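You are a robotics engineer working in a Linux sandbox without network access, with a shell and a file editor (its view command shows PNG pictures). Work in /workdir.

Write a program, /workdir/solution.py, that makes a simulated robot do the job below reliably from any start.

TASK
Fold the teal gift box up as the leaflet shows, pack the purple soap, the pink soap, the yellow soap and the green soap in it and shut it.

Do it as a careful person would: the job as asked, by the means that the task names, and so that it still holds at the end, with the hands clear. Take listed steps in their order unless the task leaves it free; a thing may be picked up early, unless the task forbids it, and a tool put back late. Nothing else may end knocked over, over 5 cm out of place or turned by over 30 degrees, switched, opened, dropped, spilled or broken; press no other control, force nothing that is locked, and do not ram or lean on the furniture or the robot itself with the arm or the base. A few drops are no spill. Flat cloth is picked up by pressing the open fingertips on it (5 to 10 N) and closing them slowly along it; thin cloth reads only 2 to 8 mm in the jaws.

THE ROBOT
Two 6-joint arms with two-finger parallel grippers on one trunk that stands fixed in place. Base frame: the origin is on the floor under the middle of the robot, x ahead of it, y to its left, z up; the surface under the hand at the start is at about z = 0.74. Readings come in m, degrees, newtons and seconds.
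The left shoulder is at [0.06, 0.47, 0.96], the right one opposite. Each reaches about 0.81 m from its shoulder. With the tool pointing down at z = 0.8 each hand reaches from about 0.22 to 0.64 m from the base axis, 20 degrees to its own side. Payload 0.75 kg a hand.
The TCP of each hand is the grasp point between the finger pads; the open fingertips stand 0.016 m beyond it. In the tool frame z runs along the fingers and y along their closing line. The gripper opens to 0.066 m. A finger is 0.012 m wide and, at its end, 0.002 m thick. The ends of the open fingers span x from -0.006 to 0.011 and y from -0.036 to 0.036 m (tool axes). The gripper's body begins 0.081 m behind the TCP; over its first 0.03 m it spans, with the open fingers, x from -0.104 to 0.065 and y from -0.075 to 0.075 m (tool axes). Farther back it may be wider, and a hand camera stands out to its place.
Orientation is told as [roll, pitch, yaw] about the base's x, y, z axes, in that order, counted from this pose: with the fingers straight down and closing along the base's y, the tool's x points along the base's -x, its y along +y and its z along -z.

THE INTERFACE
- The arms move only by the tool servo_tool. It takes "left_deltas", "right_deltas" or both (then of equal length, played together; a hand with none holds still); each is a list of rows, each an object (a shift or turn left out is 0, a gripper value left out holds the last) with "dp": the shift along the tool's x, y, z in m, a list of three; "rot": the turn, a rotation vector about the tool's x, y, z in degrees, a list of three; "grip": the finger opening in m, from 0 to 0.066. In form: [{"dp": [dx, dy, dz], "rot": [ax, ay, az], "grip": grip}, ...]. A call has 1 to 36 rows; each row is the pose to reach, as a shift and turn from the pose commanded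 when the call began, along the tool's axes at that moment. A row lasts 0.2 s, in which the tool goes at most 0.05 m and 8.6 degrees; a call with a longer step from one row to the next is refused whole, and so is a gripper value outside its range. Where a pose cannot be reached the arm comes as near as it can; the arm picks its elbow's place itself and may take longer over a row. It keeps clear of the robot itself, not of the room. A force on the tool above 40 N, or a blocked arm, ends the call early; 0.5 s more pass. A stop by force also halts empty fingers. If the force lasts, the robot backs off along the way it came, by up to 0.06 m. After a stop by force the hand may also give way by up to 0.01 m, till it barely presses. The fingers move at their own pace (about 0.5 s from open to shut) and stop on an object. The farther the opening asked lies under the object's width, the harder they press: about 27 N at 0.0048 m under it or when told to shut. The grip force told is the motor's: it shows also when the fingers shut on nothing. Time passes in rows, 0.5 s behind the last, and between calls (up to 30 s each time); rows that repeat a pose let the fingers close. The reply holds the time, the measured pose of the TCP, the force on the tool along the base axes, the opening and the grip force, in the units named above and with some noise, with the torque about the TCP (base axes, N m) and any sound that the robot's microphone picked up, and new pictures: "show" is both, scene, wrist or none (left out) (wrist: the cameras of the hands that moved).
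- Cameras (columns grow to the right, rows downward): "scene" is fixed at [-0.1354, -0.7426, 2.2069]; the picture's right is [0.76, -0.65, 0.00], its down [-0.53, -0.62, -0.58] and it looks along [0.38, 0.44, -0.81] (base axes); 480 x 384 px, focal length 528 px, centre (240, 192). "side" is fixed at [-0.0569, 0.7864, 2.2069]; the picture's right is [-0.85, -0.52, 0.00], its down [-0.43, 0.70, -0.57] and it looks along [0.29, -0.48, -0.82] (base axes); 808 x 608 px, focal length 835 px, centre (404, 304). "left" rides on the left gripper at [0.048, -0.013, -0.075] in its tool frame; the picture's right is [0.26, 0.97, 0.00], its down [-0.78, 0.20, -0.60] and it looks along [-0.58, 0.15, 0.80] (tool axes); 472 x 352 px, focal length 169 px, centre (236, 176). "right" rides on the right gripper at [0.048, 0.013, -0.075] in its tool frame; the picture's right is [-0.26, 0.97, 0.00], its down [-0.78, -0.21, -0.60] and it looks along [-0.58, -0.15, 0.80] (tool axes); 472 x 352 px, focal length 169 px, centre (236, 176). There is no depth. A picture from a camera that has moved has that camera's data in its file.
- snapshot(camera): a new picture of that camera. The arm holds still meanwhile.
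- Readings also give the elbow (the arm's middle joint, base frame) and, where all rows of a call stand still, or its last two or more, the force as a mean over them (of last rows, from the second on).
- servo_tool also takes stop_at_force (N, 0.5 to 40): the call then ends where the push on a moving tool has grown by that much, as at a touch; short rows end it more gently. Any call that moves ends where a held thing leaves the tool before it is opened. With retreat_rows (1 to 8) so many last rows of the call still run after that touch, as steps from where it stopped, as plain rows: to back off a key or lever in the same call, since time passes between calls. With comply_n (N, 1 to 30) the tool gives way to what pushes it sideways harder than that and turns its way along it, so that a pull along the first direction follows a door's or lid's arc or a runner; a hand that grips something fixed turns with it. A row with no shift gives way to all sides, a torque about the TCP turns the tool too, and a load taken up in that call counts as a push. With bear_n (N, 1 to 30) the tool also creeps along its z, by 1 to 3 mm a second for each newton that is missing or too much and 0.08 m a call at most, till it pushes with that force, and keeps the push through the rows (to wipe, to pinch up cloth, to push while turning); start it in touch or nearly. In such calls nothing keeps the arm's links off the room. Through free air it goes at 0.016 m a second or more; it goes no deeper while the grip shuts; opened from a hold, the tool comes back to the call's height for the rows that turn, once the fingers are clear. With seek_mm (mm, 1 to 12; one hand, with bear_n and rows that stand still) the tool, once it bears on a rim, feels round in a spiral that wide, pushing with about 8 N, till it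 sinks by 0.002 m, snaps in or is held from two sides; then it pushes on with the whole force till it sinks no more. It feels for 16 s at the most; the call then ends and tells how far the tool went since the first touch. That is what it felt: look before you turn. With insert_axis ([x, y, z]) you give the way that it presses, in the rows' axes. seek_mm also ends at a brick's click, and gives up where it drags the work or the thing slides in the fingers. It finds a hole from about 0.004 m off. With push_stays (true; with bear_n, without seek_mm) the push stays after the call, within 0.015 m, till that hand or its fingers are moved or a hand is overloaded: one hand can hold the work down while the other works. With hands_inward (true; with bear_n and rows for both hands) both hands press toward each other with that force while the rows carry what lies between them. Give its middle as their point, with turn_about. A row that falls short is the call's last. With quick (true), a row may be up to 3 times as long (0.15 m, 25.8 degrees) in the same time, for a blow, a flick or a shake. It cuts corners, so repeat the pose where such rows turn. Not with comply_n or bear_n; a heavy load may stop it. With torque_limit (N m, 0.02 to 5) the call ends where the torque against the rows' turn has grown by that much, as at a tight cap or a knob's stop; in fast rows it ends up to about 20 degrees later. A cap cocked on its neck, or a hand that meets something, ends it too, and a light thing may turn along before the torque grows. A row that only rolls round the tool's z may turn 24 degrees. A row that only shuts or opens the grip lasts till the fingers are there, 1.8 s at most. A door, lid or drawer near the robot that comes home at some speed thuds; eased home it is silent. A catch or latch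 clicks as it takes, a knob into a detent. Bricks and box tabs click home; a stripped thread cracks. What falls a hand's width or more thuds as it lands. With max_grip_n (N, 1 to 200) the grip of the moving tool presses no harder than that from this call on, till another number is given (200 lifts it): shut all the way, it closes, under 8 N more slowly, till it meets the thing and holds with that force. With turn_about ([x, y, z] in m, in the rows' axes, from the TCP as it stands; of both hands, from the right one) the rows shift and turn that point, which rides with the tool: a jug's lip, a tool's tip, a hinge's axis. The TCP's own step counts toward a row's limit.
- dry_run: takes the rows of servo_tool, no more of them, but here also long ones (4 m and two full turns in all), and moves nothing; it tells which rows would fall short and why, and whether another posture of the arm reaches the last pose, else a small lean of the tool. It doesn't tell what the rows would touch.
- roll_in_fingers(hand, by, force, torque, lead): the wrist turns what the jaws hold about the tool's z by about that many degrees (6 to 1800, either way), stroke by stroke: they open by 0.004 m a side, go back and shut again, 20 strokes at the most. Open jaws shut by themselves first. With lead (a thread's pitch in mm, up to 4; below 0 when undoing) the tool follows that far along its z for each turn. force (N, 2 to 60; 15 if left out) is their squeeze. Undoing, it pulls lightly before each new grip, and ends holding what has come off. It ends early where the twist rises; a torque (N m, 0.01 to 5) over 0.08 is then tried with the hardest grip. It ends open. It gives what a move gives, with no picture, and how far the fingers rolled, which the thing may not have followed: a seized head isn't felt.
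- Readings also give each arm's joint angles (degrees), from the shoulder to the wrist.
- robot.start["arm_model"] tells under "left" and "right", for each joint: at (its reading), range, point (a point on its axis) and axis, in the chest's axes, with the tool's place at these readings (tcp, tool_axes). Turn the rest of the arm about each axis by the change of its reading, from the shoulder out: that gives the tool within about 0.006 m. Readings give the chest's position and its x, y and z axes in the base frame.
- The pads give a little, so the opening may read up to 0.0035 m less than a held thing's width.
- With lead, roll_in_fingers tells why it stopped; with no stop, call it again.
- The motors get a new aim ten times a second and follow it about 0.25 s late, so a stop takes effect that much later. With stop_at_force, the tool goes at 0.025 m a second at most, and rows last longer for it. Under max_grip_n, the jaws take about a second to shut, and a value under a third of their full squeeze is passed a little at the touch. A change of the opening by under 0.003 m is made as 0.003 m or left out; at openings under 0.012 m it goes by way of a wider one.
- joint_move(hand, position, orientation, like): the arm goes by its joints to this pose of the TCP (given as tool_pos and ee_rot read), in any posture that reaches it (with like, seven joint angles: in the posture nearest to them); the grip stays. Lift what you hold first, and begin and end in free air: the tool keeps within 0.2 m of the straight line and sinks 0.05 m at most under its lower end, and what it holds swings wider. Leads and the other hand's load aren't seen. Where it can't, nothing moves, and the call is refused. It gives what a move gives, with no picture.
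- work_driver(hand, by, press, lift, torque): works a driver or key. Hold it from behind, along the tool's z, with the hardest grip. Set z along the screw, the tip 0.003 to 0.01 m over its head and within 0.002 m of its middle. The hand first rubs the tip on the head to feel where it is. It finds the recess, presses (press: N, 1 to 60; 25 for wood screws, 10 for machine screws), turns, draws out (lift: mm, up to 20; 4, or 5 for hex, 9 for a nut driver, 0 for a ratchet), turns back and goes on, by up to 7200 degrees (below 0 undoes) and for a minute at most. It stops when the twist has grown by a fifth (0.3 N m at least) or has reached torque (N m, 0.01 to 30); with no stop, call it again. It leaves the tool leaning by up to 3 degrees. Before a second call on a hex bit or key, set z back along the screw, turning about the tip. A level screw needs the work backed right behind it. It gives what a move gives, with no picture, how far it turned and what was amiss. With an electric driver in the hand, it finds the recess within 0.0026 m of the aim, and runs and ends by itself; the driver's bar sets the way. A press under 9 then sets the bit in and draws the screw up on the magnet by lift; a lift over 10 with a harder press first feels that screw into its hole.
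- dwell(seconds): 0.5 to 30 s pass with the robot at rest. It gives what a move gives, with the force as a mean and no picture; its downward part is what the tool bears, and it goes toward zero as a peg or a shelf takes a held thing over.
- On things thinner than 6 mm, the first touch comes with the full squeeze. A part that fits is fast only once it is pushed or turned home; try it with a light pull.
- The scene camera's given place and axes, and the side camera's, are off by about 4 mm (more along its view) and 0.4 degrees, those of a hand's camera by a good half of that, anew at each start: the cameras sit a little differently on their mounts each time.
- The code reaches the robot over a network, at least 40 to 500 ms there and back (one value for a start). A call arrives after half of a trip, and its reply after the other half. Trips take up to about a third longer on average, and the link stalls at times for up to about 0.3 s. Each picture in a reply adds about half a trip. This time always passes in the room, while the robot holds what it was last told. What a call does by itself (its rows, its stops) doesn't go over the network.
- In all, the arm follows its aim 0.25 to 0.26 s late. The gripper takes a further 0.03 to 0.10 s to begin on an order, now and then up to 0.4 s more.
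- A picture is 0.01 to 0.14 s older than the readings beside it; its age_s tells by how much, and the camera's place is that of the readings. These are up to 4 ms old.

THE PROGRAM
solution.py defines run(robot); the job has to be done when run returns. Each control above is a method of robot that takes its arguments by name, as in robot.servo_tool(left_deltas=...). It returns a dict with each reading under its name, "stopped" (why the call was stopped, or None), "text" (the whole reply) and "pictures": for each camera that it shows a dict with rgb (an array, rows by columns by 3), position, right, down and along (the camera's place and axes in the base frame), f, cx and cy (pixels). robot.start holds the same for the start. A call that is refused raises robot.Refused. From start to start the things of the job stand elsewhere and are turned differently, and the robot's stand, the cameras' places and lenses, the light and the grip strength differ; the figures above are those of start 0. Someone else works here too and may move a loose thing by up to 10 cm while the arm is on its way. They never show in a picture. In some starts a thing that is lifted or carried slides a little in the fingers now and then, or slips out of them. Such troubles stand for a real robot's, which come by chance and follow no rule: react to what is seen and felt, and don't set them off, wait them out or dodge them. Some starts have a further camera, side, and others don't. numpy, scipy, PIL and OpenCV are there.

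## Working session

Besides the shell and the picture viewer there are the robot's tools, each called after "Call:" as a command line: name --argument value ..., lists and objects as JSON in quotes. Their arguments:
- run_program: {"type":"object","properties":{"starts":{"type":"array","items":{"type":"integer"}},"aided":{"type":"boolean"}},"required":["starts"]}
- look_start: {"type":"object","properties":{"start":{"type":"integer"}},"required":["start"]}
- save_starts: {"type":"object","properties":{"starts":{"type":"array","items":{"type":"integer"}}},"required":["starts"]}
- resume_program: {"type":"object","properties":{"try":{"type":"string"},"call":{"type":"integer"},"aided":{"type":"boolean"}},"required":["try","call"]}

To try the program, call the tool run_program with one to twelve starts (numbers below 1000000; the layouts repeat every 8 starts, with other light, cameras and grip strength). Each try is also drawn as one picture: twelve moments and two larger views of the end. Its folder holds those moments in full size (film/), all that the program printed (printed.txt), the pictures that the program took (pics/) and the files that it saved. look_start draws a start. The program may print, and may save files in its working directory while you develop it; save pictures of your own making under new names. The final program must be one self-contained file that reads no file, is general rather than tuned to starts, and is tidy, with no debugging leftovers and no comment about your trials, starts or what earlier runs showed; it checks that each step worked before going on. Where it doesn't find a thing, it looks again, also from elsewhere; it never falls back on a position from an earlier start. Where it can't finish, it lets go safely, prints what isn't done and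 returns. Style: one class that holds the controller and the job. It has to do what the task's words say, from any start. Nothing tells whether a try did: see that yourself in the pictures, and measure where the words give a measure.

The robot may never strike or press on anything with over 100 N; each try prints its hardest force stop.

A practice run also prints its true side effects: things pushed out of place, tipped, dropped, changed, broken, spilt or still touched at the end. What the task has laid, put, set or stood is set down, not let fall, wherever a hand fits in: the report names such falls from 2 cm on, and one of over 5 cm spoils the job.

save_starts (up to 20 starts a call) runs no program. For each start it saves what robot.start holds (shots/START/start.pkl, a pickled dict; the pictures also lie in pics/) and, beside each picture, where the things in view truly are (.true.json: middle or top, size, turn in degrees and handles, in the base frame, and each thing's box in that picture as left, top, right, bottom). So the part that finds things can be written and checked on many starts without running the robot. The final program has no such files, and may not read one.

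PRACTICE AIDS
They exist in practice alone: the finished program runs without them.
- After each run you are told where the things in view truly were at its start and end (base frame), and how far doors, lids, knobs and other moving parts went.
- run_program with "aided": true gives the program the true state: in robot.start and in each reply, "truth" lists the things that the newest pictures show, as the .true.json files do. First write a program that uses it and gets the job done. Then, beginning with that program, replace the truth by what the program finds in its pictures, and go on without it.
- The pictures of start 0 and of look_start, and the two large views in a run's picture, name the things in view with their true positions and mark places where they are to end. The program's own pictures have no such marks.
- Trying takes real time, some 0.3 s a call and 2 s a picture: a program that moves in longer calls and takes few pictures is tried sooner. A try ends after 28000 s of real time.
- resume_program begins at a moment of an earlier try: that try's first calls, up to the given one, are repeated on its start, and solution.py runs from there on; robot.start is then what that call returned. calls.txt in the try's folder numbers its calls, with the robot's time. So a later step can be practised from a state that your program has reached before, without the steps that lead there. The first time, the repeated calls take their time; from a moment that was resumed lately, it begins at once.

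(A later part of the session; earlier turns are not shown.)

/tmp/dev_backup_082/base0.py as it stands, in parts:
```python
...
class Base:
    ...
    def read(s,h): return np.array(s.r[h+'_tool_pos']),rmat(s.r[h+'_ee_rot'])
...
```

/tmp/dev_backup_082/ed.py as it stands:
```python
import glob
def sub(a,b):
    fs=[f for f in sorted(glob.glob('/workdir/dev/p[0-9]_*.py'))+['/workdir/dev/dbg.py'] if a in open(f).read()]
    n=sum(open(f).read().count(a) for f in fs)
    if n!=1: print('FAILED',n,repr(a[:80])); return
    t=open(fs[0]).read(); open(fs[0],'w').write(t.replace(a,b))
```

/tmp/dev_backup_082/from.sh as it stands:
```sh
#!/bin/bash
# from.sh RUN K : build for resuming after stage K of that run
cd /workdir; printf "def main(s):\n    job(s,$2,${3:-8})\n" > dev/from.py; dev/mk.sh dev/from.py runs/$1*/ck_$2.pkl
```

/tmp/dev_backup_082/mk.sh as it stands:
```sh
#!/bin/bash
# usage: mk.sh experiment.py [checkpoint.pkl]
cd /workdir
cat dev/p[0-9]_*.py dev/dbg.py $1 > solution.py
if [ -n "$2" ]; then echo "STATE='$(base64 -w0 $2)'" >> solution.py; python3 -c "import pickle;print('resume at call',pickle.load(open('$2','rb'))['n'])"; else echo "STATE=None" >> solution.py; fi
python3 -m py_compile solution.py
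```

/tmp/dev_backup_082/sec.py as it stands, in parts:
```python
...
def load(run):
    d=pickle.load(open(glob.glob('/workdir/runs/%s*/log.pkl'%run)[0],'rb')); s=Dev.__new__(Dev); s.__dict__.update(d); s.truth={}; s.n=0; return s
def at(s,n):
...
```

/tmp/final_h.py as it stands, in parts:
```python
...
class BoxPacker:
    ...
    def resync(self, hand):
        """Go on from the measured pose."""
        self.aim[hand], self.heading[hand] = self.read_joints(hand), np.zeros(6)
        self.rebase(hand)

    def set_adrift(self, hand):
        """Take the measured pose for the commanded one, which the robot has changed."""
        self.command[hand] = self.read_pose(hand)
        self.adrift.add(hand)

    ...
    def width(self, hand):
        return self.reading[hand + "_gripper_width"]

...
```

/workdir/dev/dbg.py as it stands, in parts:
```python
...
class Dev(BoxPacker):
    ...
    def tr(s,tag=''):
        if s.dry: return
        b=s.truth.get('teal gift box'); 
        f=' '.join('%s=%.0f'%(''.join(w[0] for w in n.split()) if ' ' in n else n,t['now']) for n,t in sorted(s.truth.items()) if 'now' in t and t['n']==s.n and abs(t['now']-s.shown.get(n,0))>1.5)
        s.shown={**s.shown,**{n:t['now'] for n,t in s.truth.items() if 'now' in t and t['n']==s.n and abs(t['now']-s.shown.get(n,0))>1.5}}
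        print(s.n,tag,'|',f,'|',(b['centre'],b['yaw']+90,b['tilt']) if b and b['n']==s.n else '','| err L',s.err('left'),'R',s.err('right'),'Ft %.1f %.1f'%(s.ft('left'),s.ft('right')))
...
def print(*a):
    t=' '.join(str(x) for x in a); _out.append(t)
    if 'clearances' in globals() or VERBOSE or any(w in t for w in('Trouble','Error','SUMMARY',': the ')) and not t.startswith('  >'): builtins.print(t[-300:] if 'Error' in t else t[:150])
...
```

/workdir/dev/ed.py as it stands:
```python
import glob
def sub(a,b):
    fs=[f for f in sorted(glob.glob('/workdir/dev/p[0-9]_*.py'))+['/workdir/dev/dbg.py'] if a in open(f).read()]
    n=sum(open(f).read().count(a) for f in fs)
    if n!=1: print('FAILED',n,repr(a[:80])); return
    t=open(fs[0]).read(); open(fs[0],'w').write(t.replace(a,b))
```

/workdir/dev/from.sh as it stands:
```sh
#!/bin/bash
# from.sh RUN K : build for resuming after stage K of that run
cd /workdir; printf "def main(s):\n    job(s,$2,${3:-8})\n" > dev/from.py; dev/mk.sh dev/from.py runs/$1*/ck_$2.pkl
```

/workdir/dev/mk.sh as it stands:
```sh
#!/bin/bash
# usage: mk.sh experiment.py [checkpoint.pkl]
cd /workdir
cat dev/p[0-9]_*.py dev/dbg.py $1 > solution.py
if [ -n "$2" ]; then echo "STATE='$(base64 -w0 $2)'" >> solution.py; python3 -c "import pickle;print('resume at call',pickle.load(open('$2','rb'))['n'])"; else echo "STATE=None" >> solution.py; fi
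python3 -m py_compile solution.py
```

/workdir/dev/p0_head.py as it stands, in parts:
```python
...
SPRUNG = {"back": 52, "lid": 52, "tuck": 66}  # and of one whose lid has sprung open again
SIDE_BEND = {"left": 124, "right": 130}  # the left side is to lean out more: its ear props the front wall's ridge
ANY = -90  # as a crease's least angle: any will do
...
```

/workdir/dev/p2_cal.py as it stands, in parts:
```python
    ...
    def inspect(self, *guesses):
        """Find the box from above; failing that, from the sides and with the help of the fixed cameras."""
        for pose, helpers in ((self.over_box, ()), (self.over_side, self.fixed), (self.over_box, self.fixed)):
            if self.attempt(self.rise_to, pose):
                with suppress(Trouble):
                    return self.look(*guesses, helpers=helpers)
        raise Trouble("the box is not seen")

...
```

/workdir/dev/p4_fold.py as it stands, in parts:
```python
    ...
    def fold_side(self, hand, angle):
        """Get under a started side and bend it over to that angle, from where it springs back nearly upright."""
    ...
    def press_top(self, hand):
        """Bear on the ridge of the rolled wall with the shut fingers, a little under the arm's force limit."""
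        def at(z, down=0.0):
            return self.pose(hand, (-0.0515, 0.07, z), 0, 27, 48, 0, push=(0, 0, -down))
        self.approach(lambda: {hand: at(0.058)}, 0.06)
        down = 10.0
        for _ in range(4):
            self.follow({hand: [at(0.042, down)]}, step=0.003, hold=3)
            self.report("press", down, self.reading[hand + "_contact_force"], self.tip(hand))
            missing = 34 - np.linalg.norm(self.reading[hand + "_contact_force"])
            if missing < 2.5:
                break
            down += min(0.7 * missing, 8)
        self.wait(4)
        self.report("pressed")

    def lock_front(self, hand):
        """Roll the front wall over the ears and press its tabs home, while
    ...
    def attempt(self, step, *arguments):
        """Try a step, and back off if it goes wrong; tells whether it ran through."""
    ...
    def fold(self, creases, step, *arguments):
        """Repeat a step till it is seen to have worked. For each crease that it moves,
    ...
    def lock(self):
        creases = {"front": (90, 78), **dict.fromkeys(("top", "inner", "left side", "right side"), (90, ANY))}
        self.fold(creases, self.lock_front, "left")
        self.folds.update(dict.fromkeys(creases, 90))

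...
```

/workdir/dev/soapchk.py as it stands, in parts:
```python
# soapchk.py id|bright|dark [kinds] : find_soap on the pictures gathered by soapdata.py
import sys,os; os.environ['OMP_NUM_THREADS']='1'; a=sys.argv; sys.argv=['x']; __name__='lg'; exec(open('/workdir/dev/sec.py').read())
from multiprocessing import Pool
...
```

```bash
cd /workdir
cat > /tmp/c2.py <<'EOF'
import sys; a=sys.argv; sys.argv=['x']; __name__='lg'; exec(open('/workdir/dev/sec.py').read())
import builtins,re
rows=[]
for f in sorted(glob.glob('/workdir/runs/*/log.pkl')):
    run=f.split('/')[-2]
    if not int(a[1])<=int(run[:3])<=int(a[2]): continue
    try: s=load(run); out=open(f.replace('log.pkl','out.txt')).read()
    except Exception as e: continue
    ns=[int(x) for x in re.findall(r'^(\d+) (?:roll|squeezed) \|',out,re.M)]
    if not ns: continue
    at(s,ns[0]-2); ls,rs=s.folds['left side'],s.folds['right side']; hand='left' if ls<rs else 'right'; o=[]
    for n in [ns[0]-1]+ns[:7]:
        at(s,n); F=s.folds; o.append('%2.0f/%3.0f %2.0fN'%(F['top'],F['inner'],np.linalg.norm(s.reading[hand+'_contact_force'])))
    rows.append((min(ls,rs),run[:13].ljust(13),hand[0],'%.1f'%min(ls,rs),' | '.join(o)))
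for r in sorted(rows,key=lambda r:r[0]): builtins.print(*r[1:])
EOF
python3 /tmp/c2.py 80 110
```

```text
090_start34   l 75.3 33/ 38 10N | 35/ 39 15N | 30/ 64 18N | 23/ 90 14N | 30/109  9N | 34/116 10N | 44/123 10N | 57/122  6N
080_start13   l 75.8 34/ 37  9N | 34/ 39 11N | 29/ 66 22N | 24/ 89 19N | 29/105 12N | 33/114 12N | 42/123 13N | 54/123 10N
102_start1059 l 75.8 34/ 34 11N | 35/ 34 14N | 30/ 64 24N | 23/ 87 19N | 26/ 95 20N | 28/109 21N | 35/117 22N | 47/124 16N
108_start1234 l 75.8 34/ 40 11N | 36/ 41 16N | 31/ 65 18N | 25/ 89 13N | 27/104 14N | 33/112 15N | 39/117 15N | 52/123 13N
086_start32   l 76.3 37/ 29 10N | 39/ 31 16N | 33/ 61 26N | 26/ 87 19N | 30/ 94 19N | 32/108 18N | 34/114 18N | 44/125 14N
082_start19   l 76.4 37/ 30 10N | 37/ 30 12N | 32/ 62 23N | 25/ 88 14N | 31/104  9N | 35/113 11N | 44/123 10N | 56/122  8N
102_start1073 l 76.4 38/ 32 10N | 40/ 33 12N | 33/ 63 23N | 28/ 87 16N | 32/106  8N | 36/114  9N | 44/123 12N | 55/123 12N
080_start9    l 76.7 38/ 29 11N | 40/ 33 13N | 35/ 61 25N | 31/ 88 12N | 33/103 20N | 37/112 13N | 45/121 11N | 55/123  8N
102_start1036 l 76.7 38/ 30 12N | 40/ 32 15N | 34/ 60 19N | 28/ 87 15N | 31/ 98 12N | 35/109 14N | 41/117 14N | 52/123  8N
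082_start18   l 76.9 39/ 29 12N | 41/ 31 12N | 36/ 59 23N | 31/ 87 16N | 35/ 96 12N | 38/110 12N | 47/121  6N | 55/122 10N
102_start39   l 76.9 38/ 28 12N | 40/ 29 14N | 34/ 59 22N | 26/ 88 17N | 30/ 95 16N | 32/109 16N | 37/115 20N | 52/123 15N
082_start17   l 77.0 40/ 30 11N | 41/ 32 14N | 36/ 59 21N | 31/ 88 12N | 34/ 97 14N | 36/108 14N | 41/116 16N | 54/123  7N
102_start1002 l 77.0 40/ 30 12N | 42/ 31 14N | 38/ 58 21N | 35/ 86  9N | 37/100 14N | 41/111 12N | 47/122 11N | 57/122  5N
090_start37   l 77.2 34/ 41 11N | 36/ 41 12N | 31/ 66 21N | 28/ 89 14N | 31/106 19N | 36/114 13N | 50/123  5N | 57/122  6N
080_start11   l 78.0 48/ 19  9N | 51/ 19 14N | 46/ 49 21N | 40/ 68 21N | 41/ 91 12N | 43/105 11N | 50/116 13N | 58/121 13N
080_start14   l 78.0 46/ 22 11N | 50/ 22 14N | 46/ 49 20N | 39/ 80 10N | 42/ 95 11N | 43/107 13N | 51/117 10N | 58/121  9N
082_start20   l 78.1 49/ 20 11N | 52/ 20 14N | 47/ 48 23N | 44/ 62 27N | 45/ 95 11N | 46/114  8N | 52/121  6N | 58/121  4N
097_start44   l 78.1 49/ 18 11N | 52/ 18 15N | 49/ 46 21N | 43/ 63 24N | 42/ 90 12N | 46/109 10N | 51/122 10N | 58/122  3N
082_start22   l 78.2 50/ 19  9N | 52/ 19 13N | 48/ 46 20N | 42/ 64 22N | 43/100  8N | 46/108 10N | 50/121  9N | 58/121  6N
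102_start42   l 78.2 52/ 17 10N | 55/ 17 13N | 51/ 45 27N | 47/ 58 31N | 53/ 90  8N | 55/103 10N | 57/113 10N | 59/120  9N
080_start12   l 78.4 51/ 18 10N | 54/ 18 12N | 51/ 42 18N | 43/ 65 20N | 43/ 90 13N | 48/104 10N | 53/113  9N | 58/121  9N
102_start1008 l 78.5 50/ 17 10N | 51/ 17 12N | 45/ 50 17N | 42/ 79 10N | 44/ 97  9N | 46/108  6N | 51/115  8N | 58/121  8N
097_start39   l 78.8 48/ 17  9N | 52/ 17 13N | 47/ 47 19N | 39/ 74 17N | 43/ 92  9N | 46/110  8N | 51/122  5N | 58/122  6N
082_start23   l 78.9 50/ 15  9N | 54/ 16 12N | 50/ 45 22N | 44/ 62 30N | 46/ 93  9N | 49/105 10N | 55/118 10N | 58/121 10N
082_start21   l 79.0 55/ 15 10N | 60/ 15 11N | 56/ 38 22N | 44/ 72 14N | 54/ 87  6N | 55/103 11N | 58/113  8N | 62/117  7N
082_start24   l 79.0 49/ 15 10N | 52/ 15 14N | 48/ 47 22N | 44/ 62 28N | 42/ 91 12N | 47/111  5N | 50/121 10N | 58/122  7N
080_start10   l 79.2 55/ 15 10N | 58/ 14 13N | 54/ 40 20N | 52/ 72  7N | 52/ 89  8N | 50/110  6N | 54/119  7N | 58/121  4N
080_start15   l 79.4 49/ 12  9N | 51/ 12 13N | 47/ 45 23N | 47/ 54 34N | 53/ 91  7N | 52/106  9N | 54/119 10N | 58/121  4N
080_start16   l 79.7 53/ 14  9N | 55/ 13 11N | 52/ 40 17N | 43/ 72 14N | 50/ 87 12N | 50/109  6N | 53/120 14N | 58/121 10N
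097_start42   l 80.3 59/ 12  9N | 60/ 12 14N | 57/ 36 27N | 47/ 64 21N | 59/ 84  9N | 60/ 97 11N | 62/114  8N | 64/116  6N
102_start1060 l 80.7 56/ 12 10N | 58/ 12 16N | 55/ 39 21N | 47/ 59 22N | 49/ 87 10N | 52/105  8N | 53/118  3N | 58/121  4N
```

```bash
cd /workdir; cat > dev/relock.py <<'EOF'
def main(s):
    for h in HANDS: s.set_adrift(h); s.grip[h]=s.width(h); s.resync(h)
    s.box[0]=s.edge+.143
    names=("front","top","inner","left side","right side")
    before={n:s.folds[n] for n in names}; wanted=dict.fromkeys(names,90); half={n:(before[n]+90)/2 for n in names}
    s.inspect(before,half,wanted); s.tr('state')
    s.attempt(s.lock_front,'right'); s.inspect(wanted,before,half); s.tr('end')
EOF
dev/mk.sh dev/relock.py runs/108_start123460/ck_4.pkl
```

```text
resume at call 167
```

Call:
resume_program --try "105_start123460" --call 197 --aided true

```text
start 123460: the program ran to its end; ended at 554 s after 55 calls; force stops 0; side effects: none; picture: runs/113_start123460/film.png
truly, at the start (base frame, m): teal gift box middle [0.387, 0.028, 0.741], turned -59.0 degrees; purple soap middle [0.434, 0.323, 0.749], turned -83.0 degrees; teal gift box inside top [0.388, 0.029, 0.743], turned -59.0 degrees; pink soap middle [0.551, 0.316, 0.749], turned -103.0 degrees; yellow soap middle [0.508, -0.168, 0.749], turned -112.0 degrees; green soap middle [0.603, -0.264, 0.749], turned -54.0 degrees; teal gift box left side middle [0.318, 0.141, 0.741], turned to 0.0 degrees (shut 90.0, open 0.0); teal gift box inner wall middle [0.278, -0.038, 0.741], turned to -0.0 degrees (shut 90.0, open 0.0); teal gift box wall top middle [0.298, -0.026, 0.741], turned to -0.0 degrees (shut 90.0, open 0.0); teal gift box left back ear middle [0.385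, 0.182, 0.741], turned to 0.0 degrees (shut 90.0, open 0.0); teal gift box front wall middle [0.319, -0.014, 0.741], turned to -0.0 degrees (shut 90.0, open 0.0); teal gift box left front ear middle [0.249, 0.098, 0.741], turned to -0.0 degrees (shut 90.0, open 0.0); teal gift box right front ear middle [0.386, -0.127, 0.741], turned to 0.0 degrees (shut 90.0, open 0.0); teal gift box left lid wing middle [0.457, 0.214, 0.741], turned to 0.0 degrees (shut 90.0, open 0.0); teal gift box back wall middle [0.455, 0.07, 0.741], turned to -0.0 degrees (shut 90.0, open 0.0); teal gift box right side middle [0.456, -0.085, 0.741], turned to 0.0 degrees (shut 90.0, open 0.0)
truly, at the end (base frame, m): teal gift box middle [0.391, 0.009, 0.742], turned -89.0 degrees; purple soap middle [0.434, 0.323, 0.749], turned -83.0 degrees; teal gift box inside top [0.393, 0.009, 0.743], turned -89.0 degrees; pink soap middle [0.551, 0.316, 0.749], turned -103.0 degrees; yellow soap middle [0.502, -0.24, 0.749], turned -89.0 degrees; green soap middle [0.603, -0.264, 0.749], turned -54.0 degrees; teal gift box left side middle [0.39, 0.121, 0.762], turned to 89.7 degrees (shut 90.0, open 0.0); teal gift box right side middle [0.393, -0.102, 0.762], turned to 89.7 degrees (shut 90.0, open 0.0); teal gift box left front ear middle [0.334, 0.094, 0.762], turned to 89.5 degrees (shut 90.0, open 0.0); teal gift box left back ear middle [0.448, 0.098, 0.762], turned to 85.2 degrees (shut 90.0, open 0.0); teal gift box right back ear middle [0.45, -0.078, 0.762], turned to 84.7 degrees (shut 90.0, open 0.0); teal gift box wall top middle [0.335, 0.008, 0.782], turned to 94.1 degrees (shut 90.0, open 0.0); teal gift box inner wall middle [0.339, 0.009, 0.762], turned to 84.9 degrees (shut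 90.0, open 0.0); teal gift box front wall middle [0.332, 0.008, 0.762], turned to 89.3 degrees (shut 90.0, open 0.0); teal gift box left lid wing middle [0.547, 0.133, 0.742], turned to 0.3 degrees (shut 90.0, open 0.0); teal gift box right lid wing middle [0.55, -0.111, 0.742], turned to 0.6 degrees (shut 90.0, open 0.0)
truly, parts that move: teal gift box left side turns from 90 (shut) to 0 (open) degrees: 0 at the start, 0 to 89.7 on the way, 89.7 at the end; teal gift box inner wall turns from 90 (shut) to 0 (open) degrees: -0 at the start, -0 to 113.3 on the way, 84.9 at the end; teal gift box wall top turns from 90 (shut) to 0 (open) degrees: -0 at the start, -0 to 94.1 on the way, 94.1 at the end; teal gift box left back ear turns from 90 (shut) to 0 (open) degrees: 0 at the start, 0 to 85.3 on the way, 85.2 at the end; teal gift box front wall turns from 90 (shut) to 0 (open) degrees: -0 at the start, -0 to 91.7 on the way, 89.3 at the end; teal gift box left front ear turns from 90 (shut) to 0 (open) degrees: -0 at the start, -0 to 102.4 on the way, 89.5 at the end; teal gift box right front ear turns from 90 (shut) to 0 (open) degrees: 0 at the start, 0 to 101.6 on the way, 89.5 at the end; teal gift box left lid wing turns from 90 (shut) to 0 (open) degrees: 0 at the start, 0 to 0.3 on the way, 0.3 at the end
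SUMMARY done 3 calls 222 back=0 front=89 inner=85 lbe=85 lfe=90 ls=90 lw=0 lid=-0 rbe=85 rfe=90 rs=90 rw=1 top=94 tuck=0
```

```bash
cd /workdir; cat > dev/o.sh <<'EOF'
#!/bin/bash
# last run's log without the noise
d=$(ls -d /workdir/runs/${1:-}* | tail -1); echo $d; cut -c1-${2:-170} $d/out.txt | grep -v "every row\|purple\|green\|pink\|yellow" | sed -e 's/| (\[0[^|]*|/|/'
EOF
chmod +x dev/o.sh; dev/o.sh
```

```text
/workdir/runs/113_start123460
170 ins:main a0.97 mv [35  9 -8] err [-0.6  0.6 -0. ] front=55~1(53.5) top=35~3(34.2) inner=9~3(10.6) ls=77~3(74.7) rs=79~3(76.6)
170 state | front=54 inner=11 lfe=84 rfe=84 top=34 | err L [-1  0  4] R [ 0 -2  0] Ft -0.2 0.0
173 app:shift_box a0.98 mv [ 2 -1  0] err [ 1.2 -0.3  0.2] 
180 ins:shift_box a0.98 mv [-3  2 -1] err [-0.4  0.7 -0.1] 
183 app:roll_front a0.98 mv [0 0 0] err [-0.3  0.7 -0.2] 
190 roll | front=91 inner=23 lfe=97 ls=83 rfe=101 rs=81 top=54 | err L [-1  0 -2] R [3 1 6] Ft 0.5 0.9
191 roll | inner=35 lfe=102 rs=83 top=57 | err L [-1  1 -2] R [4 3 8] Ft 0.4 1.3
192 roll | inner=67 lfe=98 rfe=97 top=48 | err L [-1  1 -2] R [4 3 7] Ft 0.1 1.1
193 roll | inner=80 lfe=94 ls=85 rfe=94 rs=85 top=55 | err L [-1  1 -2] R [4 4 8] Ft 0.0 1.3
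194 roll | front=90 inner=94 lfe=90 ls=88 rfe=91 top=60 | err L [-1  1 -2] R [5 3 6] Ft 0.1 1.1
195 roll | inner=105 rfe=90 rs=87 top=65 | err L [ 0  1 -2] R [5 3 6] Ft -0.2 0.7
196 squeezed | inner=113 top=67 | err L [ 0  1 -2] R [4 3 5] Ft -0.2 0.8
202 app:press_top a0.93 mv [3 0 2] err [-1.4 -0.4  0.4] 
204 press 10.0 [-8.5, 9.1, 24.9] [-0.0506  0.0716  0.0467]
  > 205 heard: click, click
205 press 14.311944683986553 [-3.2, 5.0, 31.4] [-0.0502  0.0715  0.046 ]
206 pressed | inner=99 top=82 | err L [1 1 4] R [4 2 3] Ft -0.1 0.7
207 dragged | inner=95 rs=89 top=86 | err L [1 1 4] R [4 2 3] Ft 0.0 0.0
208 dragged | inner=92 top=89 | err L [1 1 3] R [4 2 2] Ft 0.1 0.1
209 dragged | inner=90 top=91 | err L [1 1 3] R [ 3 -1 -4] Ft 0.1 -0.0
211 released | inner=86 ls=90 top=93 | err L [2 1 3] R [ 0 -2 -6] Ft 0.1 0.2
214 app:press_top a0.93 mv [ 1 -1  0] err [-0.  -0.4  0.2] 
216 press 10.0 [-6.2, -7.0, 16.7] [-0.0495  0.0714  0.0445]
217 press 18.0 [0.5, -2.0, 27.6] [-0.0493  0.0714  0.0443]
218 press 22.42618003593509 [-1.6, -3.0, 31.8] [-0.0493  0.0714  0.0442]
219 pressed |  | err L [2 1 3] R [ 2 -1  2] Ft 0.1 0.7
222 ins:main a0.98 mv [-2  3  0] err [-0.8  1.  -0.1] front=89~0(89.3) top=113~7(94.1) inner=90~10(84.9) ls=91~2(89.7) rs=92~2(89.7)
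222 end |  | err L [-2  0  1] R [2 1 3] Ft 0.5 0.2
SUMMARY done 3 calls 222 back=0 front=89 inner=85 lbe=85 lfe=90 ls=90 lw=0 lid=-0 rbe=85 rfe=90 rs=90 rw=1 top=94 tuck=0
```

```bash
cd /workdir; python3 /tmp/c2.py 113 113
cd dev; python3 - <<'EOF'
from ed import sub
sub('''SIDE_BEND = {"left": 124, "right": 130}  # the left side is to lean out more: its ear props the front wall's ridge
''','')
sub('''    def fold_side(self, hand, angle):
        """Get under a started side and bend it over to that angle, from where it springs back nearly upright."""''','''    def fold_side(self, hand):
        """Get under a started side and bend it far over, from where it springs back nearly upright."""''')
sub('arc(angle - np.array([18, 8, 2, 0]), 2.5)','arc((113, 123, 129, 131), 2.5)')
sub('self.fold_side, hand, SIDE_BEND[hand])','self.fold_side, hand)')
sub('''    def lock_front(self, hand):
        """Roll the front wall over the ears and press its tabs home, while
        the pinching hand drags the inner wall down."""
        other = OTHER[hand]
''','''    def lock_front(self, hands):
        """Roll the front wall over the ears and press its tabs home, while the pinching hand drags
        the inner wall down. The hands take turns, since a side that leans far out jams the roll."""
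        hand = next(hands)
        other = OTHER[hand]
''')
sub('self.fold(creases, self.lock_front, "left")','self.fold(creases, self.lock_front, cycle(HANDS))')
sub('from functools import partial\n','from functools import partial\nfrom itertools import cycle\n')
EOF
cd ..; cat > dev/rollx.py <<'EOF'
ROLL = ((12, -0.021, 0.052, 0.045, 28, 1, 2), (12, -0.019, 0.04, 0.044, 18, 1.2, 4), (10, -0.022, 0.028, 0.04, 8, 1, 5),
        (6.5, -0.03, 0.019, 0.031, 3, 1, 5), (3, -0.039, 0.015, 0.022, 0, 1, 5), (1.5, -0.047, 0.013, 0.013, 0, 1, 5))
def main(s):
    s.attempt(s.roll_front,'left')
EOF
cat > /tmp/c3.py <<'EOF'
import sys; a=sys.argv; sys.argv=['x']; __name__='lg'; exec(open('/workdir/dev/sec.py').read())
import builtins,re
for run in a[1:]:
  for f in sorted(glob.glob('/workdir/runs/%s*/log.pkl'%run)):
    r=f.split('/')[-2]; s=load(r); out=open(f.replace('log.pkl','out.txt')).read()
    ns=[int(x) for x in re.findall(r'^(\d+) (?:roll|squeezed) \|',out,re.M)]
    at(s,ns[0]-2); hand='left' if s.folds['left side']<s.folds['right side'] else 'right'; builtins.print(r,hand)
    for n in [ns[0]-1]+ns[:7]:
        at(s,n); F=s.folds; builtins.print('  s %4.1f %4.1f e %3.0f %3.0f f %4.1f t %2.0f i %3.0f  %2.0fN'%(*[F[k] for k in('left side','right side','left front ear','right front ear','front','top','inner')],np.linalg.norm(s.reading[hand+'_contact_force'])),(s.tip(hand,1)*1000).round(), np.round(s.reading[hand+'_contact_force']))
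EOF
python3 /tmp/c3.py 102_start42 080_start15;  dev/mk.sh dev/rollx.py runs/102_start42/ck_4.pkl
```

```text
113_start1234 r 76.5 52/ 25  9N | 54/ 23 12N | 57/ 35 17N | 48/ 67 10N | 55/ 80 13N | 60/ 94 10N | 65/105  9N | 67/113  9N
102_start42 left
  s 80.0 88.1 e 101 107 f 91.5 t 52 i  17  10N [-30.  52.  57.] [-1. -2. 10.]
  s 80.9 82.6 e 102 107 f 92.1 t 55 i  17  13N [-28.  52.  55.] [-6.  7.  9.]
  s 81.9 82.5 e 100 105 f 92.0 t 51 i  45  27N [-27.  51.  46.] [-14.  13.  19.]
  s 82.4 83.6 e  99 103 f 91.7 t 47 i  58  31N [-26.  50.  43.] [-14.  14.  25.]
  s 85.1 85.0 e  91  91 f 89.3 t 53 i  90   8N [-30.  54.  21.] [-3.  3.  6.]
  s 85.9 86.6 e  89  89 f 88.6 t 55 i 103  10N [-37.  56.  15.] [-5.  5.  6.]
  s 86.7 87.8 e  90  90 f 89.6 t 57 i 113  10N [-45.  57.  12.] [ 7. -7.  3.]
  s 87.3 87.9 e  90  90 f 90.6 t 59 i 120   9N [-50.  56.  11.] [ 6. -5.  4.]
080_start15 left
  s 78.9 88.1 e 100 108 f 91.5 t 49 i  12   9N [-31.  53.  57.] [-2. -1.  9.]
  s 79.5 82.4 e 102 109 f 92.4 t 51 i  12  13N [-30.  53.  56.] [-6.  4. 11.]
  s 80.5 82.2 e 100 106 f 92.2 t 47 i  45  23N [-28.  51.  47.] [-11.  11.  16.]
  s 81.8 82.8 e  99 104 f 91.9 t 47 i  54  34N [-27.  49.  44.] [-13.  16.  27.]
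  s 85.1 85.0 e  89  89 f 87.6 t 53 i  91   7N [-29.  55.  21.] [-2.  2.  6.]
  s 86.0 87.0 e  89  89 f 88.7 t 52 i 106   9N [-35.  57.  16.] [ 5. -6.  4.]
  s 87.1 88.1 e  90  90 f 90.2 t 54 i 119  10N [-44.  59.  12.] [ 7. -6.  3.]
  s 87.3 88.3 e  90  90 f 90.7 t 58 i 121   4N [-48.  59.  11.] [ 0. -1.  4.]
resume at call 184
```

Call:
resume_program --try "102_start42" --call 184 --aided true

```text
start 42: the program ran to its end; ended at 454 s after 27 calls; force stops 0; side effects: gift front is still touched; gift inner is still touched; gift right side is still touched; picture: runs/114_start42/film.png
truly, at the start (base frame, m): teal gift box middle [0.395, 0.04, 0.741], turned -89.0 degrees; purple soap middle [0.426, 0.257, 0.749], turned -124.0 degrees; teal gift box inside top [0.397, 0.04, 0.743], turned -89.0 degrees; pink soap middle [0.587, 0.273, 0.749], turned -65.0 degrees; yellow soap middle [0.304, -0.189, 0.749], turned -130.0 degrees; green soap middle [0.476, -0.22, 0.749], turned -68.0 degrees; teal gift box right front ear middle [0.317, -0.094, 0.741], turned to 0.0 degrees (shut 90.0, open 0.0); teal gift box right side middle [0.399, -0.093, 0.741], turned to 0.0 degrees (shut 90.0, open 0.0); teal gift box left side middle [0.392, 0.172, 0.741], turned to 0.0 degrees (shut 90.0, open 0.0); teal gift box left back ear middle [0.471, 0.173, 0.741], turned to 0.0 degrees (shut 90.0, open 0.0); teal gift box left front ear middle [0.311, 0.17, 0.741], turned to 0.0 degrees (shut 90.0, open 0.0); teal gift box right back ear middle [0.478, -0.09, 0.741], turned to 0.0 degrees (shut 90.0, open 0.0); teal gift box front wall middle [0.316, 0.038, 0.741], turned to -0.0 degrees (shut 90.0, open 0.0); teal gift box wall top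 middle [0.292, 0.037, 0.741], turned to -0.0 degrees (shut 90.0, open 0.0); teal gift box inner wall middle [0.268, 0.037, 0.741], turned to -0.0 degrees (shut 90.0, open 0.0); teal gift box left lid wing middle [0.549, 0.165, 0.741], turned to 0.0 degrees (shut 90.0, open 0.0)
truly, at the end (base frame, m): teal gift box middle [0.396, 0.004, 0.741], turned -92.0 degrees; purple soap middle [0.426, 0.257, 0.749], turned -124.0 degrees; teal gift box inside top [0.397, 0.004, 0.743], turned -92.0 degrees; pink soap middle [0.587, 0.273, 0.749], turned -65.0 degrees; yellow soap middle [0.315, -0.249, 0.749], turned -90.0 degrees; green soap middle [0.476, -0.248, 0.749], turned -90.0 degrees; teal gift box right side middle [0.392, -0.108, 0.762], turned to 87.2 degrees (shut 90.0, open 0.0); teal gift box left front ear middle [0.343, 0.093, 0.763], turned to 89.9 degrees (shut 90.0, open 0.0); teal gift box right back ear middle [0.45, -0.087, 0.763], turned to 85.3 degrees (shut 90.0, open 0.0); teal gift box inner wall middle [0.343, 0.006, 0.766], turned to 121.0 degrees (shut 90.0, open 0.0); teal gift box front wall middle [0.337, 0.006, 0.762], turned to 90.7 degrees (shut 90.0, open 0.0); teal gift box wall top middle [0.34, 0.006, 0.784], turned to 58.2 degrees (shut 90.0, open 0.0); teal gift box left side middle [0.399, 0.117, 0.762], turned to 87.2 degrees (shut 90.0, open 0.0); teal gift box right front ear middle [0.337, -0.08, 0.763], turned to 89.9 degrees (shut 90.0, open 0.0); teal gift box left back ear middle [0.457, 0.092, 0.763], turned to 84.2 degrees (shut 90.0, open 0.0); teal gift box back wall middle [0.475, 0.002, 0.742], turned to 0.0 degrees (shut 90.0, open 0.0)
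truly, parts that move: teal gift box right front ear turns from 90 (shut) to 0 (open) degrees: 0 at the start, 0 to 142.8 on the way, 89.9 at the end; teal gift box right side turns from 90 (shut) to 0 (open) degrees: 0 at the start, 0 to 131.9 on the way, 87.2 at the end; teal gift box left side turns from 90 (shut) to 0 (open) degrees: 0 at the start, 0 to 132 on the way, 87.2 at the end; teal gift box left back ear turns from 90 (shut) to 0 (open) degrees: 0 at the start, -0.7 to 142.5 on the way, 84.2 at the end; teal gift box left front ear turns from 90 (shut) to 0 (open) degrees: 0 at the start, 0 to 143.2 on the way, 89.9 at the end; teal gift box right back ear turns from 90 (shut) to 0 (open) degrees: 0 at the start, 0 to 144.2 on the way, 85.3 at the end; teal gift box front wall turns from 90 (shut) to 0 (open) degrees: -0 at the start, -3.5 to 92.2 on the way, 90.7 at the end; teal gift box wall top turns from 90 (shut) to 0 (open) degrees: -0 at the start, -3 to 58.2 on the way, 58.2 at the end
SUMMARY done 3 calls 211 back=0 front=91 inner=121 lbe=84 lfe=90 ls=87 lw=0 lid=0 rbe=85 rfe=90 rs=87 rw=0 top=58
```

```bash
cd /workdir; python3 /tmp/c3.py 114; cat > dev/rollx.py <<'EOF'
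ROLL = ((3, -0.021, 0.052, 0.045, 28, 1, 2), (3, -0.019, 0.04, 0.044, 18, 1.2, 4), (4, -0.022, 0.028, 0.04, 8, 1, 5),
        (5.5, -0.03, 0.019, 0.031, 3, 1, 5), (3, -0.039, 0.015, 0.022, 0, 1, 5), (1.5, -0.047, 0.013, 0.013, 0, 1, 5))
def main(s):
    s.attempt(s.roll_front,'left')
EOF
dev/mk.sh dev/rollx.py runs/102_start42/ck_4.pkl
```

```text
114_start42 left
  s 80.2 88.0 e 101 108 f 91.5 t 53 i  17   9N [-29.  51.  56.] [-1. -1.  9.]
  s 80.9 80.7 e 102 103 f 92.2 t 55 i  19  17N [-28.  51.  55.] [-8. 10. 11.]
  s 81.1 81.0 e 100 101 f 92.1 t 47 i  47  28N [-27.  51.  47.] [-14.  14.  20.]
  s 81.5 81.7 e  96  96 f 91.3 t 34 i  80  21N [-26.  48.  39.] [-8.  8. 18.]
  s 83.9 83.9 e  89  89 f 88.0 t 42 i  99  11N [-29.  55.  23.] [-5.  6.  8.]
  s 84.8 84.9 e  89  89 f 88.6 t 46 i 106  15N [-35.  55.  20.] [-5.  8. 12.]
  s 86.1 86.2 e  90  90 f 89.4 t 51 i 114   9N [-43.  55.  18.] [ 5. -2.  8.]
  s 87.2 87.2 e  90  90 f 90.7 t 58 i 121   8N [-50.  54.  16.] [ 1. -1.  8.]
resume at call 184
```

Call:
resume_program --try "102_start42" --call 184 --aided true

```text
start 42: the program ran to its end; ended at 452 s after 26 calls; force stops 0; side effects: gift front is still touched; gift inner is still touched; gift right side is still touched; picture: runs/115_start42/film.png
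truly, at the start (base frame, m): teal gift box middle [0.395, 0.04, 0.741], turned -89.0 degrees; purple soap middle [0.426, 0.257, 0.749], turned -124.0 degrees; teal gift box inside top [0.397, 0.04, 0.743], turned -89.0 degrees; pink soap middle [0.587, 0.273, 0.749], turned -65.0 degrees; yellow soap middle [0.304, -0.189, 0.749], turned -130.0 degrees; green soap middle [0.476, -0.22, 0.749], turned -68.0 degrees; teal gift box right front ear middle [0.317, -0.094, 0.741], turned to 0.0 degrees (shut 90.0, open 0.0); teal gift box right side middle [0.399, -0.093, 0.741], turned to 0.0 degrees (shut 90.0, open 0.0); teal gift box left side middle [0.392, 0.172, 0.741], turned to 0.0 degrees (shut 90.0, open 0.0); teal gift box left back ear middle [0.471, 0.173, 0.741], turned to 0.0 degrees (shut 90.0, open 0.0); teal gift box left front ear middle [0.311, 0.17, 0.741], turned to 0.0 degrees (shut 90.0, open 0.0); teal gift box right back ear middle [0.478, -0.09, 0.741], turned to 0.0 degrees (shut 90.0, open 0.0); teal gift box front wall middle [0.316, 0.038, 0.741], turned to -0.0 degrees (shut 90.0, open 0.0); teal gift box wall top middle [0.292, 0.037, 0.741], turned to -0.0 degrees (shut 90.0, open 0.0); teal gift box inner wall middle [0.268, 0.037, 0.741], turned to -0.0 degrees (shut 90.0, open 0.0); teal gift box left lid wing middle [0.549, 0.165, 0.741], turned to 0.0 degrees (shut 90.0, open 0.0)
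truly, at the end (base frame, m): teal gift box middle [0.396, 0.005, 0.741], turned -92.0 degrees; purple soap middle [0.426, 0.257, 0.749], turned -124.0 degrees; teal gift box inside top [0.397, 0.005, 0.743], turned -92.0 degrees; pink soap middle [0.587, 0.273, 0.749], turned -65.0 degrees; yellow soap middle [0.315, -0.249, 0.749], turned -90.0 degrees; green soap middle [0.476, -0.248, 0.749], turned -90.0 degrees; teal gift box right side middle [0.392, -0.107, 0.762], turned to 88.1 degrees (shut 90.0, open 0.0); teal gift box left front ear middle [0.343, 0.094, 0.763], turned to 89.6 degrees (shut 90.0, open 0.0); teal gift box right back ear middle [0.45, -0.086, 0.763], turned to 85.3 degrees (shut 90.0, open 0.0); teal gift box inner wall middle [0.343, 0.007, 0.765], turned to 110.4 degrees (shut 90.0, open 0.0); teal gift box front wall middle [0.337, 0.007, 0.762], turned to 90.0 degrees (shut 90.0, open 0.0); teal gift box wall top middle [0.34, 0.007, 0.784], turned to 69.7 degrees (shut 90.0, open 0.0); teal gift box left side middle [0.4, 0.117, 0.762], turned to 87.9 degrees (shut 90.0, open 0.0); teal gift box right front ear middle [0.337, -0.079, 0.763], turned to 89.6 degrees (shut 90.0, open 0.0); teal gift box left back ear middle [0.457, 0.092, 0.763], turned to 84.2 degrees (shut 90.0, open 0.0); teal gift box back wall middle [0.475, 0.002, 0.742], turned to 0.0 degrees (shut 90.0, open 0.0)
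truly, parts that move: teal gift box right front ear turns from 90 (shut) to 0 (open) degrees: 0 at the start, 0 to 107.9 on the way, 89.6 at the end; teal gift box right side turns from 90 (shut) to 0 (open) degrees: 0 at the start, 0 to 88.2 on the way, 88.1 at the end; teal gift box left side turns from 90 (shut) to 0 (open) degrees: 0 at the start, 0 to 87.9 on the way, 87.9 at the end; teal gift box left back ear turns from 90 (shut) to 0 (open) degrees: 0 at the start, 0 to 84.3 on the way, 84.2 at the end; teal gift box left front ear turns from 90 (shut) to 0 (open) degrees: 0 at the start, 0 to 100.8 on the way, 89.6 at the end; teal gift box right back ear turns from 90 (shut) to 0 (open) degrees: 0 at the start, 0 to 85.3 on the way, 85.3 at the end; teal gift box front wall turns from 90 (shut) to 0 (open) degrees: -0 at the start, -0 to 91.5 on the way, 90 at the end; teal gift box wall top turns from 90 (shut) to 0 (open) degrees: -0 at the start, -0.3 to 69.7 on the way, 69.7 at the end
SUMMARY done 3 calls 210 back=0 front=90 inner=110 lbe=84 lfe=90 ls=88 lw=0 lid=0 rbe=85 rfe=90 rs=88 rw=0 top=70
```

```bash
cd /workdir; python3 /tmp/c3.py 115
```

```text
115_start42 left
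  s 79.9 88.2 e 100 105 f 91.3 t 52 i  18   8N [-29.  51.  57.] [-2.  0.  8.]
  s 80.7 87.4 e 101 105 f 91.4 t 55 i  18  12N [-28.  51.  56.] [-5.  3. 10.]
  s 84.3 87.2 e 101 108 f 91.5 t 62 i  36  21N [-27.  51.  44.] [-9.  9. 16.]
  s 85.3 87.3 e  97 101 f 91.0 t 56 i  62  15N [-25.  49.  34.] [-6.  4. 13.]
  s 86.4 86.3 e  89  89 f 87.2 t 68 i  77  11N [-32.  55.  20.] [-5.  6.  8.]
  s 87.0 86.9 e  89  89 f 88.1 t 68 i  91   9N [-38.  55.  15.] [-4.  6.  7.]
  s 87.5 87.9 e  90  90 f 89.3 t 70 i 104  11N [-47.  55.  12.] [ 7. -7.  3.]
  s 87.9 88.1 e  90  90 f 90.0 t 70 i 110   8N [-51.  55.  12.] [ 4. -4.  6.]
```

```bash
cd /workdir; cat > dev/rollx.py <<'EOF'
ROLL = ((16, -0.021, 0.052, 0.045, 28, 1, 2), (15, -0.019, 0.04, 0.044, 18, 1.2, 4), (10, -0.022, 0.028, 0.04, 8, 1, 5),
        (5.5, -0.03, 0.019, 0.031, 3, 1, 5), (3, -0.039, 0.015, 0.022, 0, 1, 5), (1.5, -0.047, 0.013, 0.013, 0, 1, 5))
def main(s):
    s.attempt(s.roll_front,'left')
EOF
dev/mk.sh dev/rollx.py runs/102_start42/ck_4.pkl
```

```text
resume at call 184
```

Call:
resume_program --try "102_start42" --call 184 --aided true

```text
start 42: the program ran to its end; ended at 454 s after 26 calls; force stops 0; side effects: gift front is still touched; gift inner is still touched; gift right side is still touched; picture: runs/116_start42/film.png
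truly, at the start (base frame, m): teal gift box middle [0.395, 0.04, 0.741], turned -89.0 degrees; purple soap middle [0.426, 0.257, 0.749], turned -124.0 degrees; teal gift box inside top [0.397, 0.04, 0.743], turned -89.0 degrees; pink soap middle [0.587, 0.273, 0.749], turned -65.0 degrees; yellow soap middle [0.304, -0.189, 0.749], turned -130.0 degrees; green soap middle [0.476, -0.22, 0.749], turned -68.0 degrees; teal gift box right front ear middle [0.317, -0.094, 0.741], turned to 0.0 degrees (shut 90.0, open 0.0); teal gift box right side middle [0.399, -0.093, 0.741], turned to 0.0 degrees (shut 90.0, open 0.0); teal gift box left side middle [0.392, 0.172, 0.741], turned to 0.0 degrees (shut 90.0, open 0.0); teal gift box left back ear middle [0.471, 0.173, 0.741], turned to 0.0 degrees (shut 90.0, open 0.0); teal gift box left front ear middle [0.311, 0.17, 0.741], turned to 0.0 degrees (shut 90.0, open 0.0); teal gift box right back ear middle [0.478, -0.09, 0.741], turned to 0.0 degrees (shut 90.0, open 0.0); teal gift box front wall middle [0.316, 0.038, 0.741], turned to -0.0 degrees (shut 90.0, open 0.0); teal gift box wall top middle [0.292, 0.037, 0.741], turned to -0.0 degrees (shut 90.0, open 0.0); teal gift box inner wall middle [0.268, 0.037, 0.741], turned to -0.0 degrees (shut 90.0, open 0.0); teal gift box left lid wing middle [0.549, 0.165, 0.741], turned to 0.0 degrees (shut 90.0, open 0.0)
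truly, at the end (base frame, m): teal gift box middle [0.396, 0.005, 0.741], turned -92.0 degrees; purple soap middle [0.426, 0.257, 0.749], turned -124.0 degrees; teal gift box inside top [0.397, 0.005, 0.743], turned -92.0 degrees; pink soap middle [0.587, 0.273, 0.749], turned -65.0 degrees; yellow soap middle [0.315, -0.249, 0.749], turned -90.0 degrees; green soap middle [0.476, -0.248, 0.749], turned -90.0 degrees; teal gift box right side middle [0.393, -0.107, 0.762], turned to 88.3 degrees (shut 90.0, open 0.0); teal gift box left front ear middle [0.342, 0.094, 0.763], turned to 89.9 degrees (shut 90.0, open 0.0); teal gift box right back ear middle [0.451, -0.085, 0.763], turned to 85.3 degrees (shut 90.0, open 0.0); teal gift box inner wall middle [0.343, 0.007, 0.766], turned to 121.2 degrees (shut 90.0, open 0.0); teal gift box front wall middle [0.337, 0.007, 0.762], turned to 90.7 degrees (shut 90.0, open 0.0); teal gift box wall top middle [0.34, 0.007, 0.784], turned to 58.0 degrees (shut 90.0, open 0.0); teal gift box left side middle [0.399, 0.118, 0.762], turned to 87.2 degrees (shut 90.0, open 0.0); teal gift box right front ear middle [0.338, -0.08, 0.763], turned to 89.9 degrees (shut 90.0, open 0.0); teal gift box left back ear middle [0.456, 0.093, 0.763], turned to 84.2 degrees (shut 90.0, open 0.0); teal gift box back wall middle [0.475, 0.003, 0.742], turned to 0.0 degrees (shut 90.0, open 0.0)
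truly, parts that move: teal gift box right front ear turns from 90 (shut) to 0 (open) degrees: 0 at the start, 0 to 107.1 on the way, 89.9 at the end; teal gift box right side turns from 90 (shut) to 0 (open) degrees: 0 at the start, 0 to 88.3 on the way, 88.3 at the end; teal gift box left side turns from 90 (shut) to 0 (open) degrees: 0 at the start, 0 to 87.2 on the way, 87.2 at the end; teal gift box left back ear turns from 90 (shut) to 0 (open) degrees: 0 at the start, 0 to 84.3 on the way, 84.2 at the end; teal gift box left front ear turns from 90 (shut) to 0 (open) degrees: 0 at the start, 0 to 101.9 on the way, 89.9 at the end; teal gift box right back ear turns from 90 (shut) to 0 (open) degrees: 0 at the start, 0 to 85.3 on the way, 85.3 at the end; teal gift box front wall turns from 90 (shut) to 0 (open) degrees: -0 at the start, -0 to 92.2 on the way, 90.7 at the end; teal gift box wall top turns from 90 (shut) to 0 (open) degrees: -0 at the start, -0.3 to 58 on the way, 58 at the end
SUMMARY done 3 calls 210 back=0 front=91 inner=121 lbe=84 lfe=90 ls=87 lw=0 lid=0 rbe=85 rfe=90 rs=88 rw=0 top=58
```

```bash
cd /workdir; python3 /tmp/c3.py 116;  cat > dev/rollx.py <<'EOF'
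ROLL = ((11, -0.021, 0.052, 0.045, 28, 0, 2), (11, -0.019, 0.04, 0.044, 18, -0.5, 4), (9, -0.022, 0.028, 0.04, 8, 0, 5),
        (5.5, -0.03, 0.019, 0.031, 3, 1, 5), (3, -0.039, 0.015, 0.022, 0, 1, 5), (1.5, -0.047, 0.013, 0.013, 0, 1, 5))
def main(s):
    s.attempt(s.roll_front,'left')
EOF
dev/mk.sh dev/rollx.py runs/102_start42/ck_4.pkl
```

```text
116_start42 left
  s 80.4 88.2 e 101 107 f 91.5 t 54 i  17   9N [-28.  51.  56.] [-1. -2.  8.]
  s 80.9 80.7 e 102 103 f 92.2 t 55 i  18  13N [-28.  51.  55.] [-5.  5. 10.]
  s 81.1 81.0 e 101 101 f 92.1 t 47 i  47  26N [-27.  51.  47.] [-13.  14.  19.]
  s 81.6 81.6 e  96  96 f 91.3 t 35 i  79  19N [-26.  48.  39.] [-7.  6. 17.]
  s 83.2 83.3 e  93  93 f 90.8 t 41 i  91  11N [-28.  49.  28.] [-3.  2. 10.]
  s 85.0 86.7 e  89  89 f 88.6 t 47 i 106  10N [-37.  50.  21.] [-0.  0. 10.]
  s 86.8 88.3 e  90  90 f 89.8 t 55 i 116  12N [-46.  50.  17.] [ 7. -7.  6.]
  s 87.2 88.3 e  90  90 f 90.7 t 58 i 121  12N [-51.  51.  16.] [ 6. -6.  8.]
resume at call 184
```

Call:
resume_program --try "102_start42" --call 184 --aided true

```text
start 42: the program ran to its end; ended at 455 s after 27 calls; force stops 0; side effects: gift front is still touched; gift inner is still touched; gift right side is still touched; picture: runs/117_start42/film.png
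truly, at the start (base frame, m): teal gift box middle [0.395, 0.04, 0.741], turned -89.0 degrees; purple soap middle [0.426, 0.257, 0.749], turned -124.0 degrees; teal gift box inside top [0.397, 0.04, 0.743], turned -89.0 degrees; pink soap middle [0.587, 0.273, 0.749], turned -65.0 degrees; yellow soap middle [0.304, -0.189, 0.749], turned -130.0 degrees; green soap middle [0.476, -0.22, 0.749], turned -68.0 degrees; teal gift box right front ear middle [0.317, -0.094, 0.741], turned to 0.0 degrees (shut 90.0, open 0.0); teal gift box right side middle [0.399, -0.093, 0.741], turned to 0.0 degrees (shut 90.0, open 0.0); teal gift box left side middle [0.392, 0.172, 0.741], turned to 0.0 degrees (shut 90.0, open 0.0); teal gift box left back ear middle [0.471, 0.173, 0.741], turned to 0.0 degrees (shut 90.0, open 0.0); teal gift box left front ear middle [0.311, 0.17, 0.741], turned to 0.0 degrees (shut 90.0, open 0.0); teal gift box right back ear middle [0.478, -0.09, 0.741], turned to 0.0 degrees (shut 90.0, open 0.0); teal gift box front wall middle [0.316, 0.038, 0.741], turned to -0.0 degrees (shut 90.0, open 0.0); teal gift box wall top middle [0.292, 0.037, 0.741], turned to -0.0 degrees (shut 90.0, open 0.0); teal gift box inner wall middle [0.268, 0.037, 0.741], turned to -0.0 degrees (shut 90.0, open 0.0); teal gift box left lid wing middle [0.549, 0.165, 0.741], turned to 0.0 degrees (shut 90.0, open 0.0)
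truly, at the end (base frame, m): teal gift box middle [0.395, 0.006, 0.741], turned -92.0 degrees; purple soap middle [0.426, 0.257, 0.749], turned -124.0 degrees; teal gift box inside top [0.397, 0.006, 0.743], turned -92.0 degrees; pink soap middle [0.587, 0.273, 0.749], turned -65.0 degrees; yellow soap middle [0.315, -0.249, 0.749], turned -90.0 degrees; green soap middle [0.476, -0.248, 0.749], turned -90.0 degrees; teal gift box right side middle [0.391, -0.107, 0.762], turned to 87.4 degrees (shut 90.0, open 0.0); teal gift box left front ear middle [0.343, 0.095, 0.763], turned to 89.9 degrees (shut 90.0, open 0.0); teal gift box right back ear middle [0.45, -0.086, 0.763], turned to 85.3 degrees (shut 90.0, open 0.0); teal gift box inner wall middle [0.343, 0.008, 0.766], turned to 121.1 degrees (shut 90.0, open 0.0); teal gift box front wall middle [0.337, 0.008, 0.762], turned to 90.7 degrees (shut 90.0, open 0.0); teal gift box wall top middle [0.34, 0.008, 0.784], turned to 58.1 degrees (shut 90.0, open 0.0); teal gift box left side middle [0.4, 0.118, 0.762], turned to 87.2 degrees (shut 90.0, open 0.0); teal gift box right front ear middle [0.336, -0.079, 0.763], turned to 89.9 degrees (shut 90.0, open 0.0); teal gift box left back ear middle [0.457, 0.093, 0.763], turned to 84.2 degrees (shut 90.0, open 0.0); teal gift box back wall middle [0.475, 0.003, 0.742], turned to 0.0 degrees (shut 90.0, open 0.0)
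truly, parts that move: teal gift box right front ear turns from 90 (shut) to 0 (open) degrees: 0 at the start, 0 to 109.7 on the way, 89.9 at the end; teal gift box right side turns from 90 (shut) to 0 (open) degrees: 0 at the start, 0 to 88 on the way, 87.4 at the end; teal gift box left side turns from 90 (shut) to 0 (open) degrees: 0 at the start, 0 to 87.2 on the way, 87.2 at the end; teal gift box left back ear turns from 90 (shut) to 0 (open) degrees: 0 at the start, 0 to 84.3 on the way, 84.2 at the end; teal gift box left front ear turns from 90 (shut) to 0 (open) degrees: 0 at the start, 0 to 101.7 on the way, 89.9 at the end; teal gift box right back ear turns from 90 (shut) to 0 (open) degrees: 0 at the start, 0 to 85.3 on the way, 85.3 at the end; teal gift box front wall turns from 90 (shut) to 0 (open) degrees: -0 at the start, -0 to 92.2 on the way, 90.7 at the end; teal gift box wall top turns from 90 (shut) to 0 (open) degrees: -0 at the start, -0.3 to 58.1 on the way, 58.1 at the end
SUMMARY done 3 calls 211 back=0 front=91 inner=121 lbe=84 lfe=90 ls=87 lw=0 lid=-0 rbe=85 rfe=90 rs=87 rw=0 top=58
```

```bash
cd /workdir; python3 /tmp/c3.py 117
```

```text
117_start42 left
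  s 79.6 87.9 e 101 110 f 91.6 t 51 i  18  10N [-30.  50.  57.] [-2. -1. 10.]
  s 80.5 80.5 e 102 102 f 92.2 t 53 i  18  13N [-29.  50.  56.] [-4.  6. 11.]
  s 80.8 80.8 e  99 100 f 91.9 t 44 i  52  26N [-28.  50.  47.] [-10.  14.  19.]
  s 82.3 82.3 e  94  94 f 91.0 t 38 i  86  12N [-28.  48.  34.] [ 2. -5. 11.]
  s 84.1 84.3 e  89  89 f 87.9 t 44 i  97   8N [-29.  52.  23.] [-3.  3.  7.]
  s 85.4 85.9 e  89  89 f 88.7 t 48 i 107  11N [-37.  52.  20.] [-4.  6.  8.]
  s 86.8 87.0 e  90  90 f 90.0 t 53 i 117   9N [-46.  52.  17.] [ 5. -5.  6.]
  s 87.2 87.4 e  90  90 f 90.7 t 58 i 121   6N [-50.  51.  16.] [ 1. -2.  5.]
```

```bash
cd /workdir/dev; python3 - <<'EOF'
from ed import sub
sub('''ROLL = ((8, -0.021, 0.052, 0.045, 28, 1, 2), (8, -0.019, 0.04, 0.044, 18, 1.2, 4), (7, -0.022, 0.028, 0.04, 8, 1, 5),
''','''ROLL = ((11, -0.021, 0.052, 0.045, 28, 0, 2), (11, -0.019, 0.04, 0.044, 18, -0.5, 4), (9, -0.022, 0.028, 0.04, 8, 0, 5),
''')
EOF
cd ..; dev/from.sh 102_start1060 4 4;  dev/from.sh 102_start1059 4 4
```

```text
resume at call 225
resume at call 170
```

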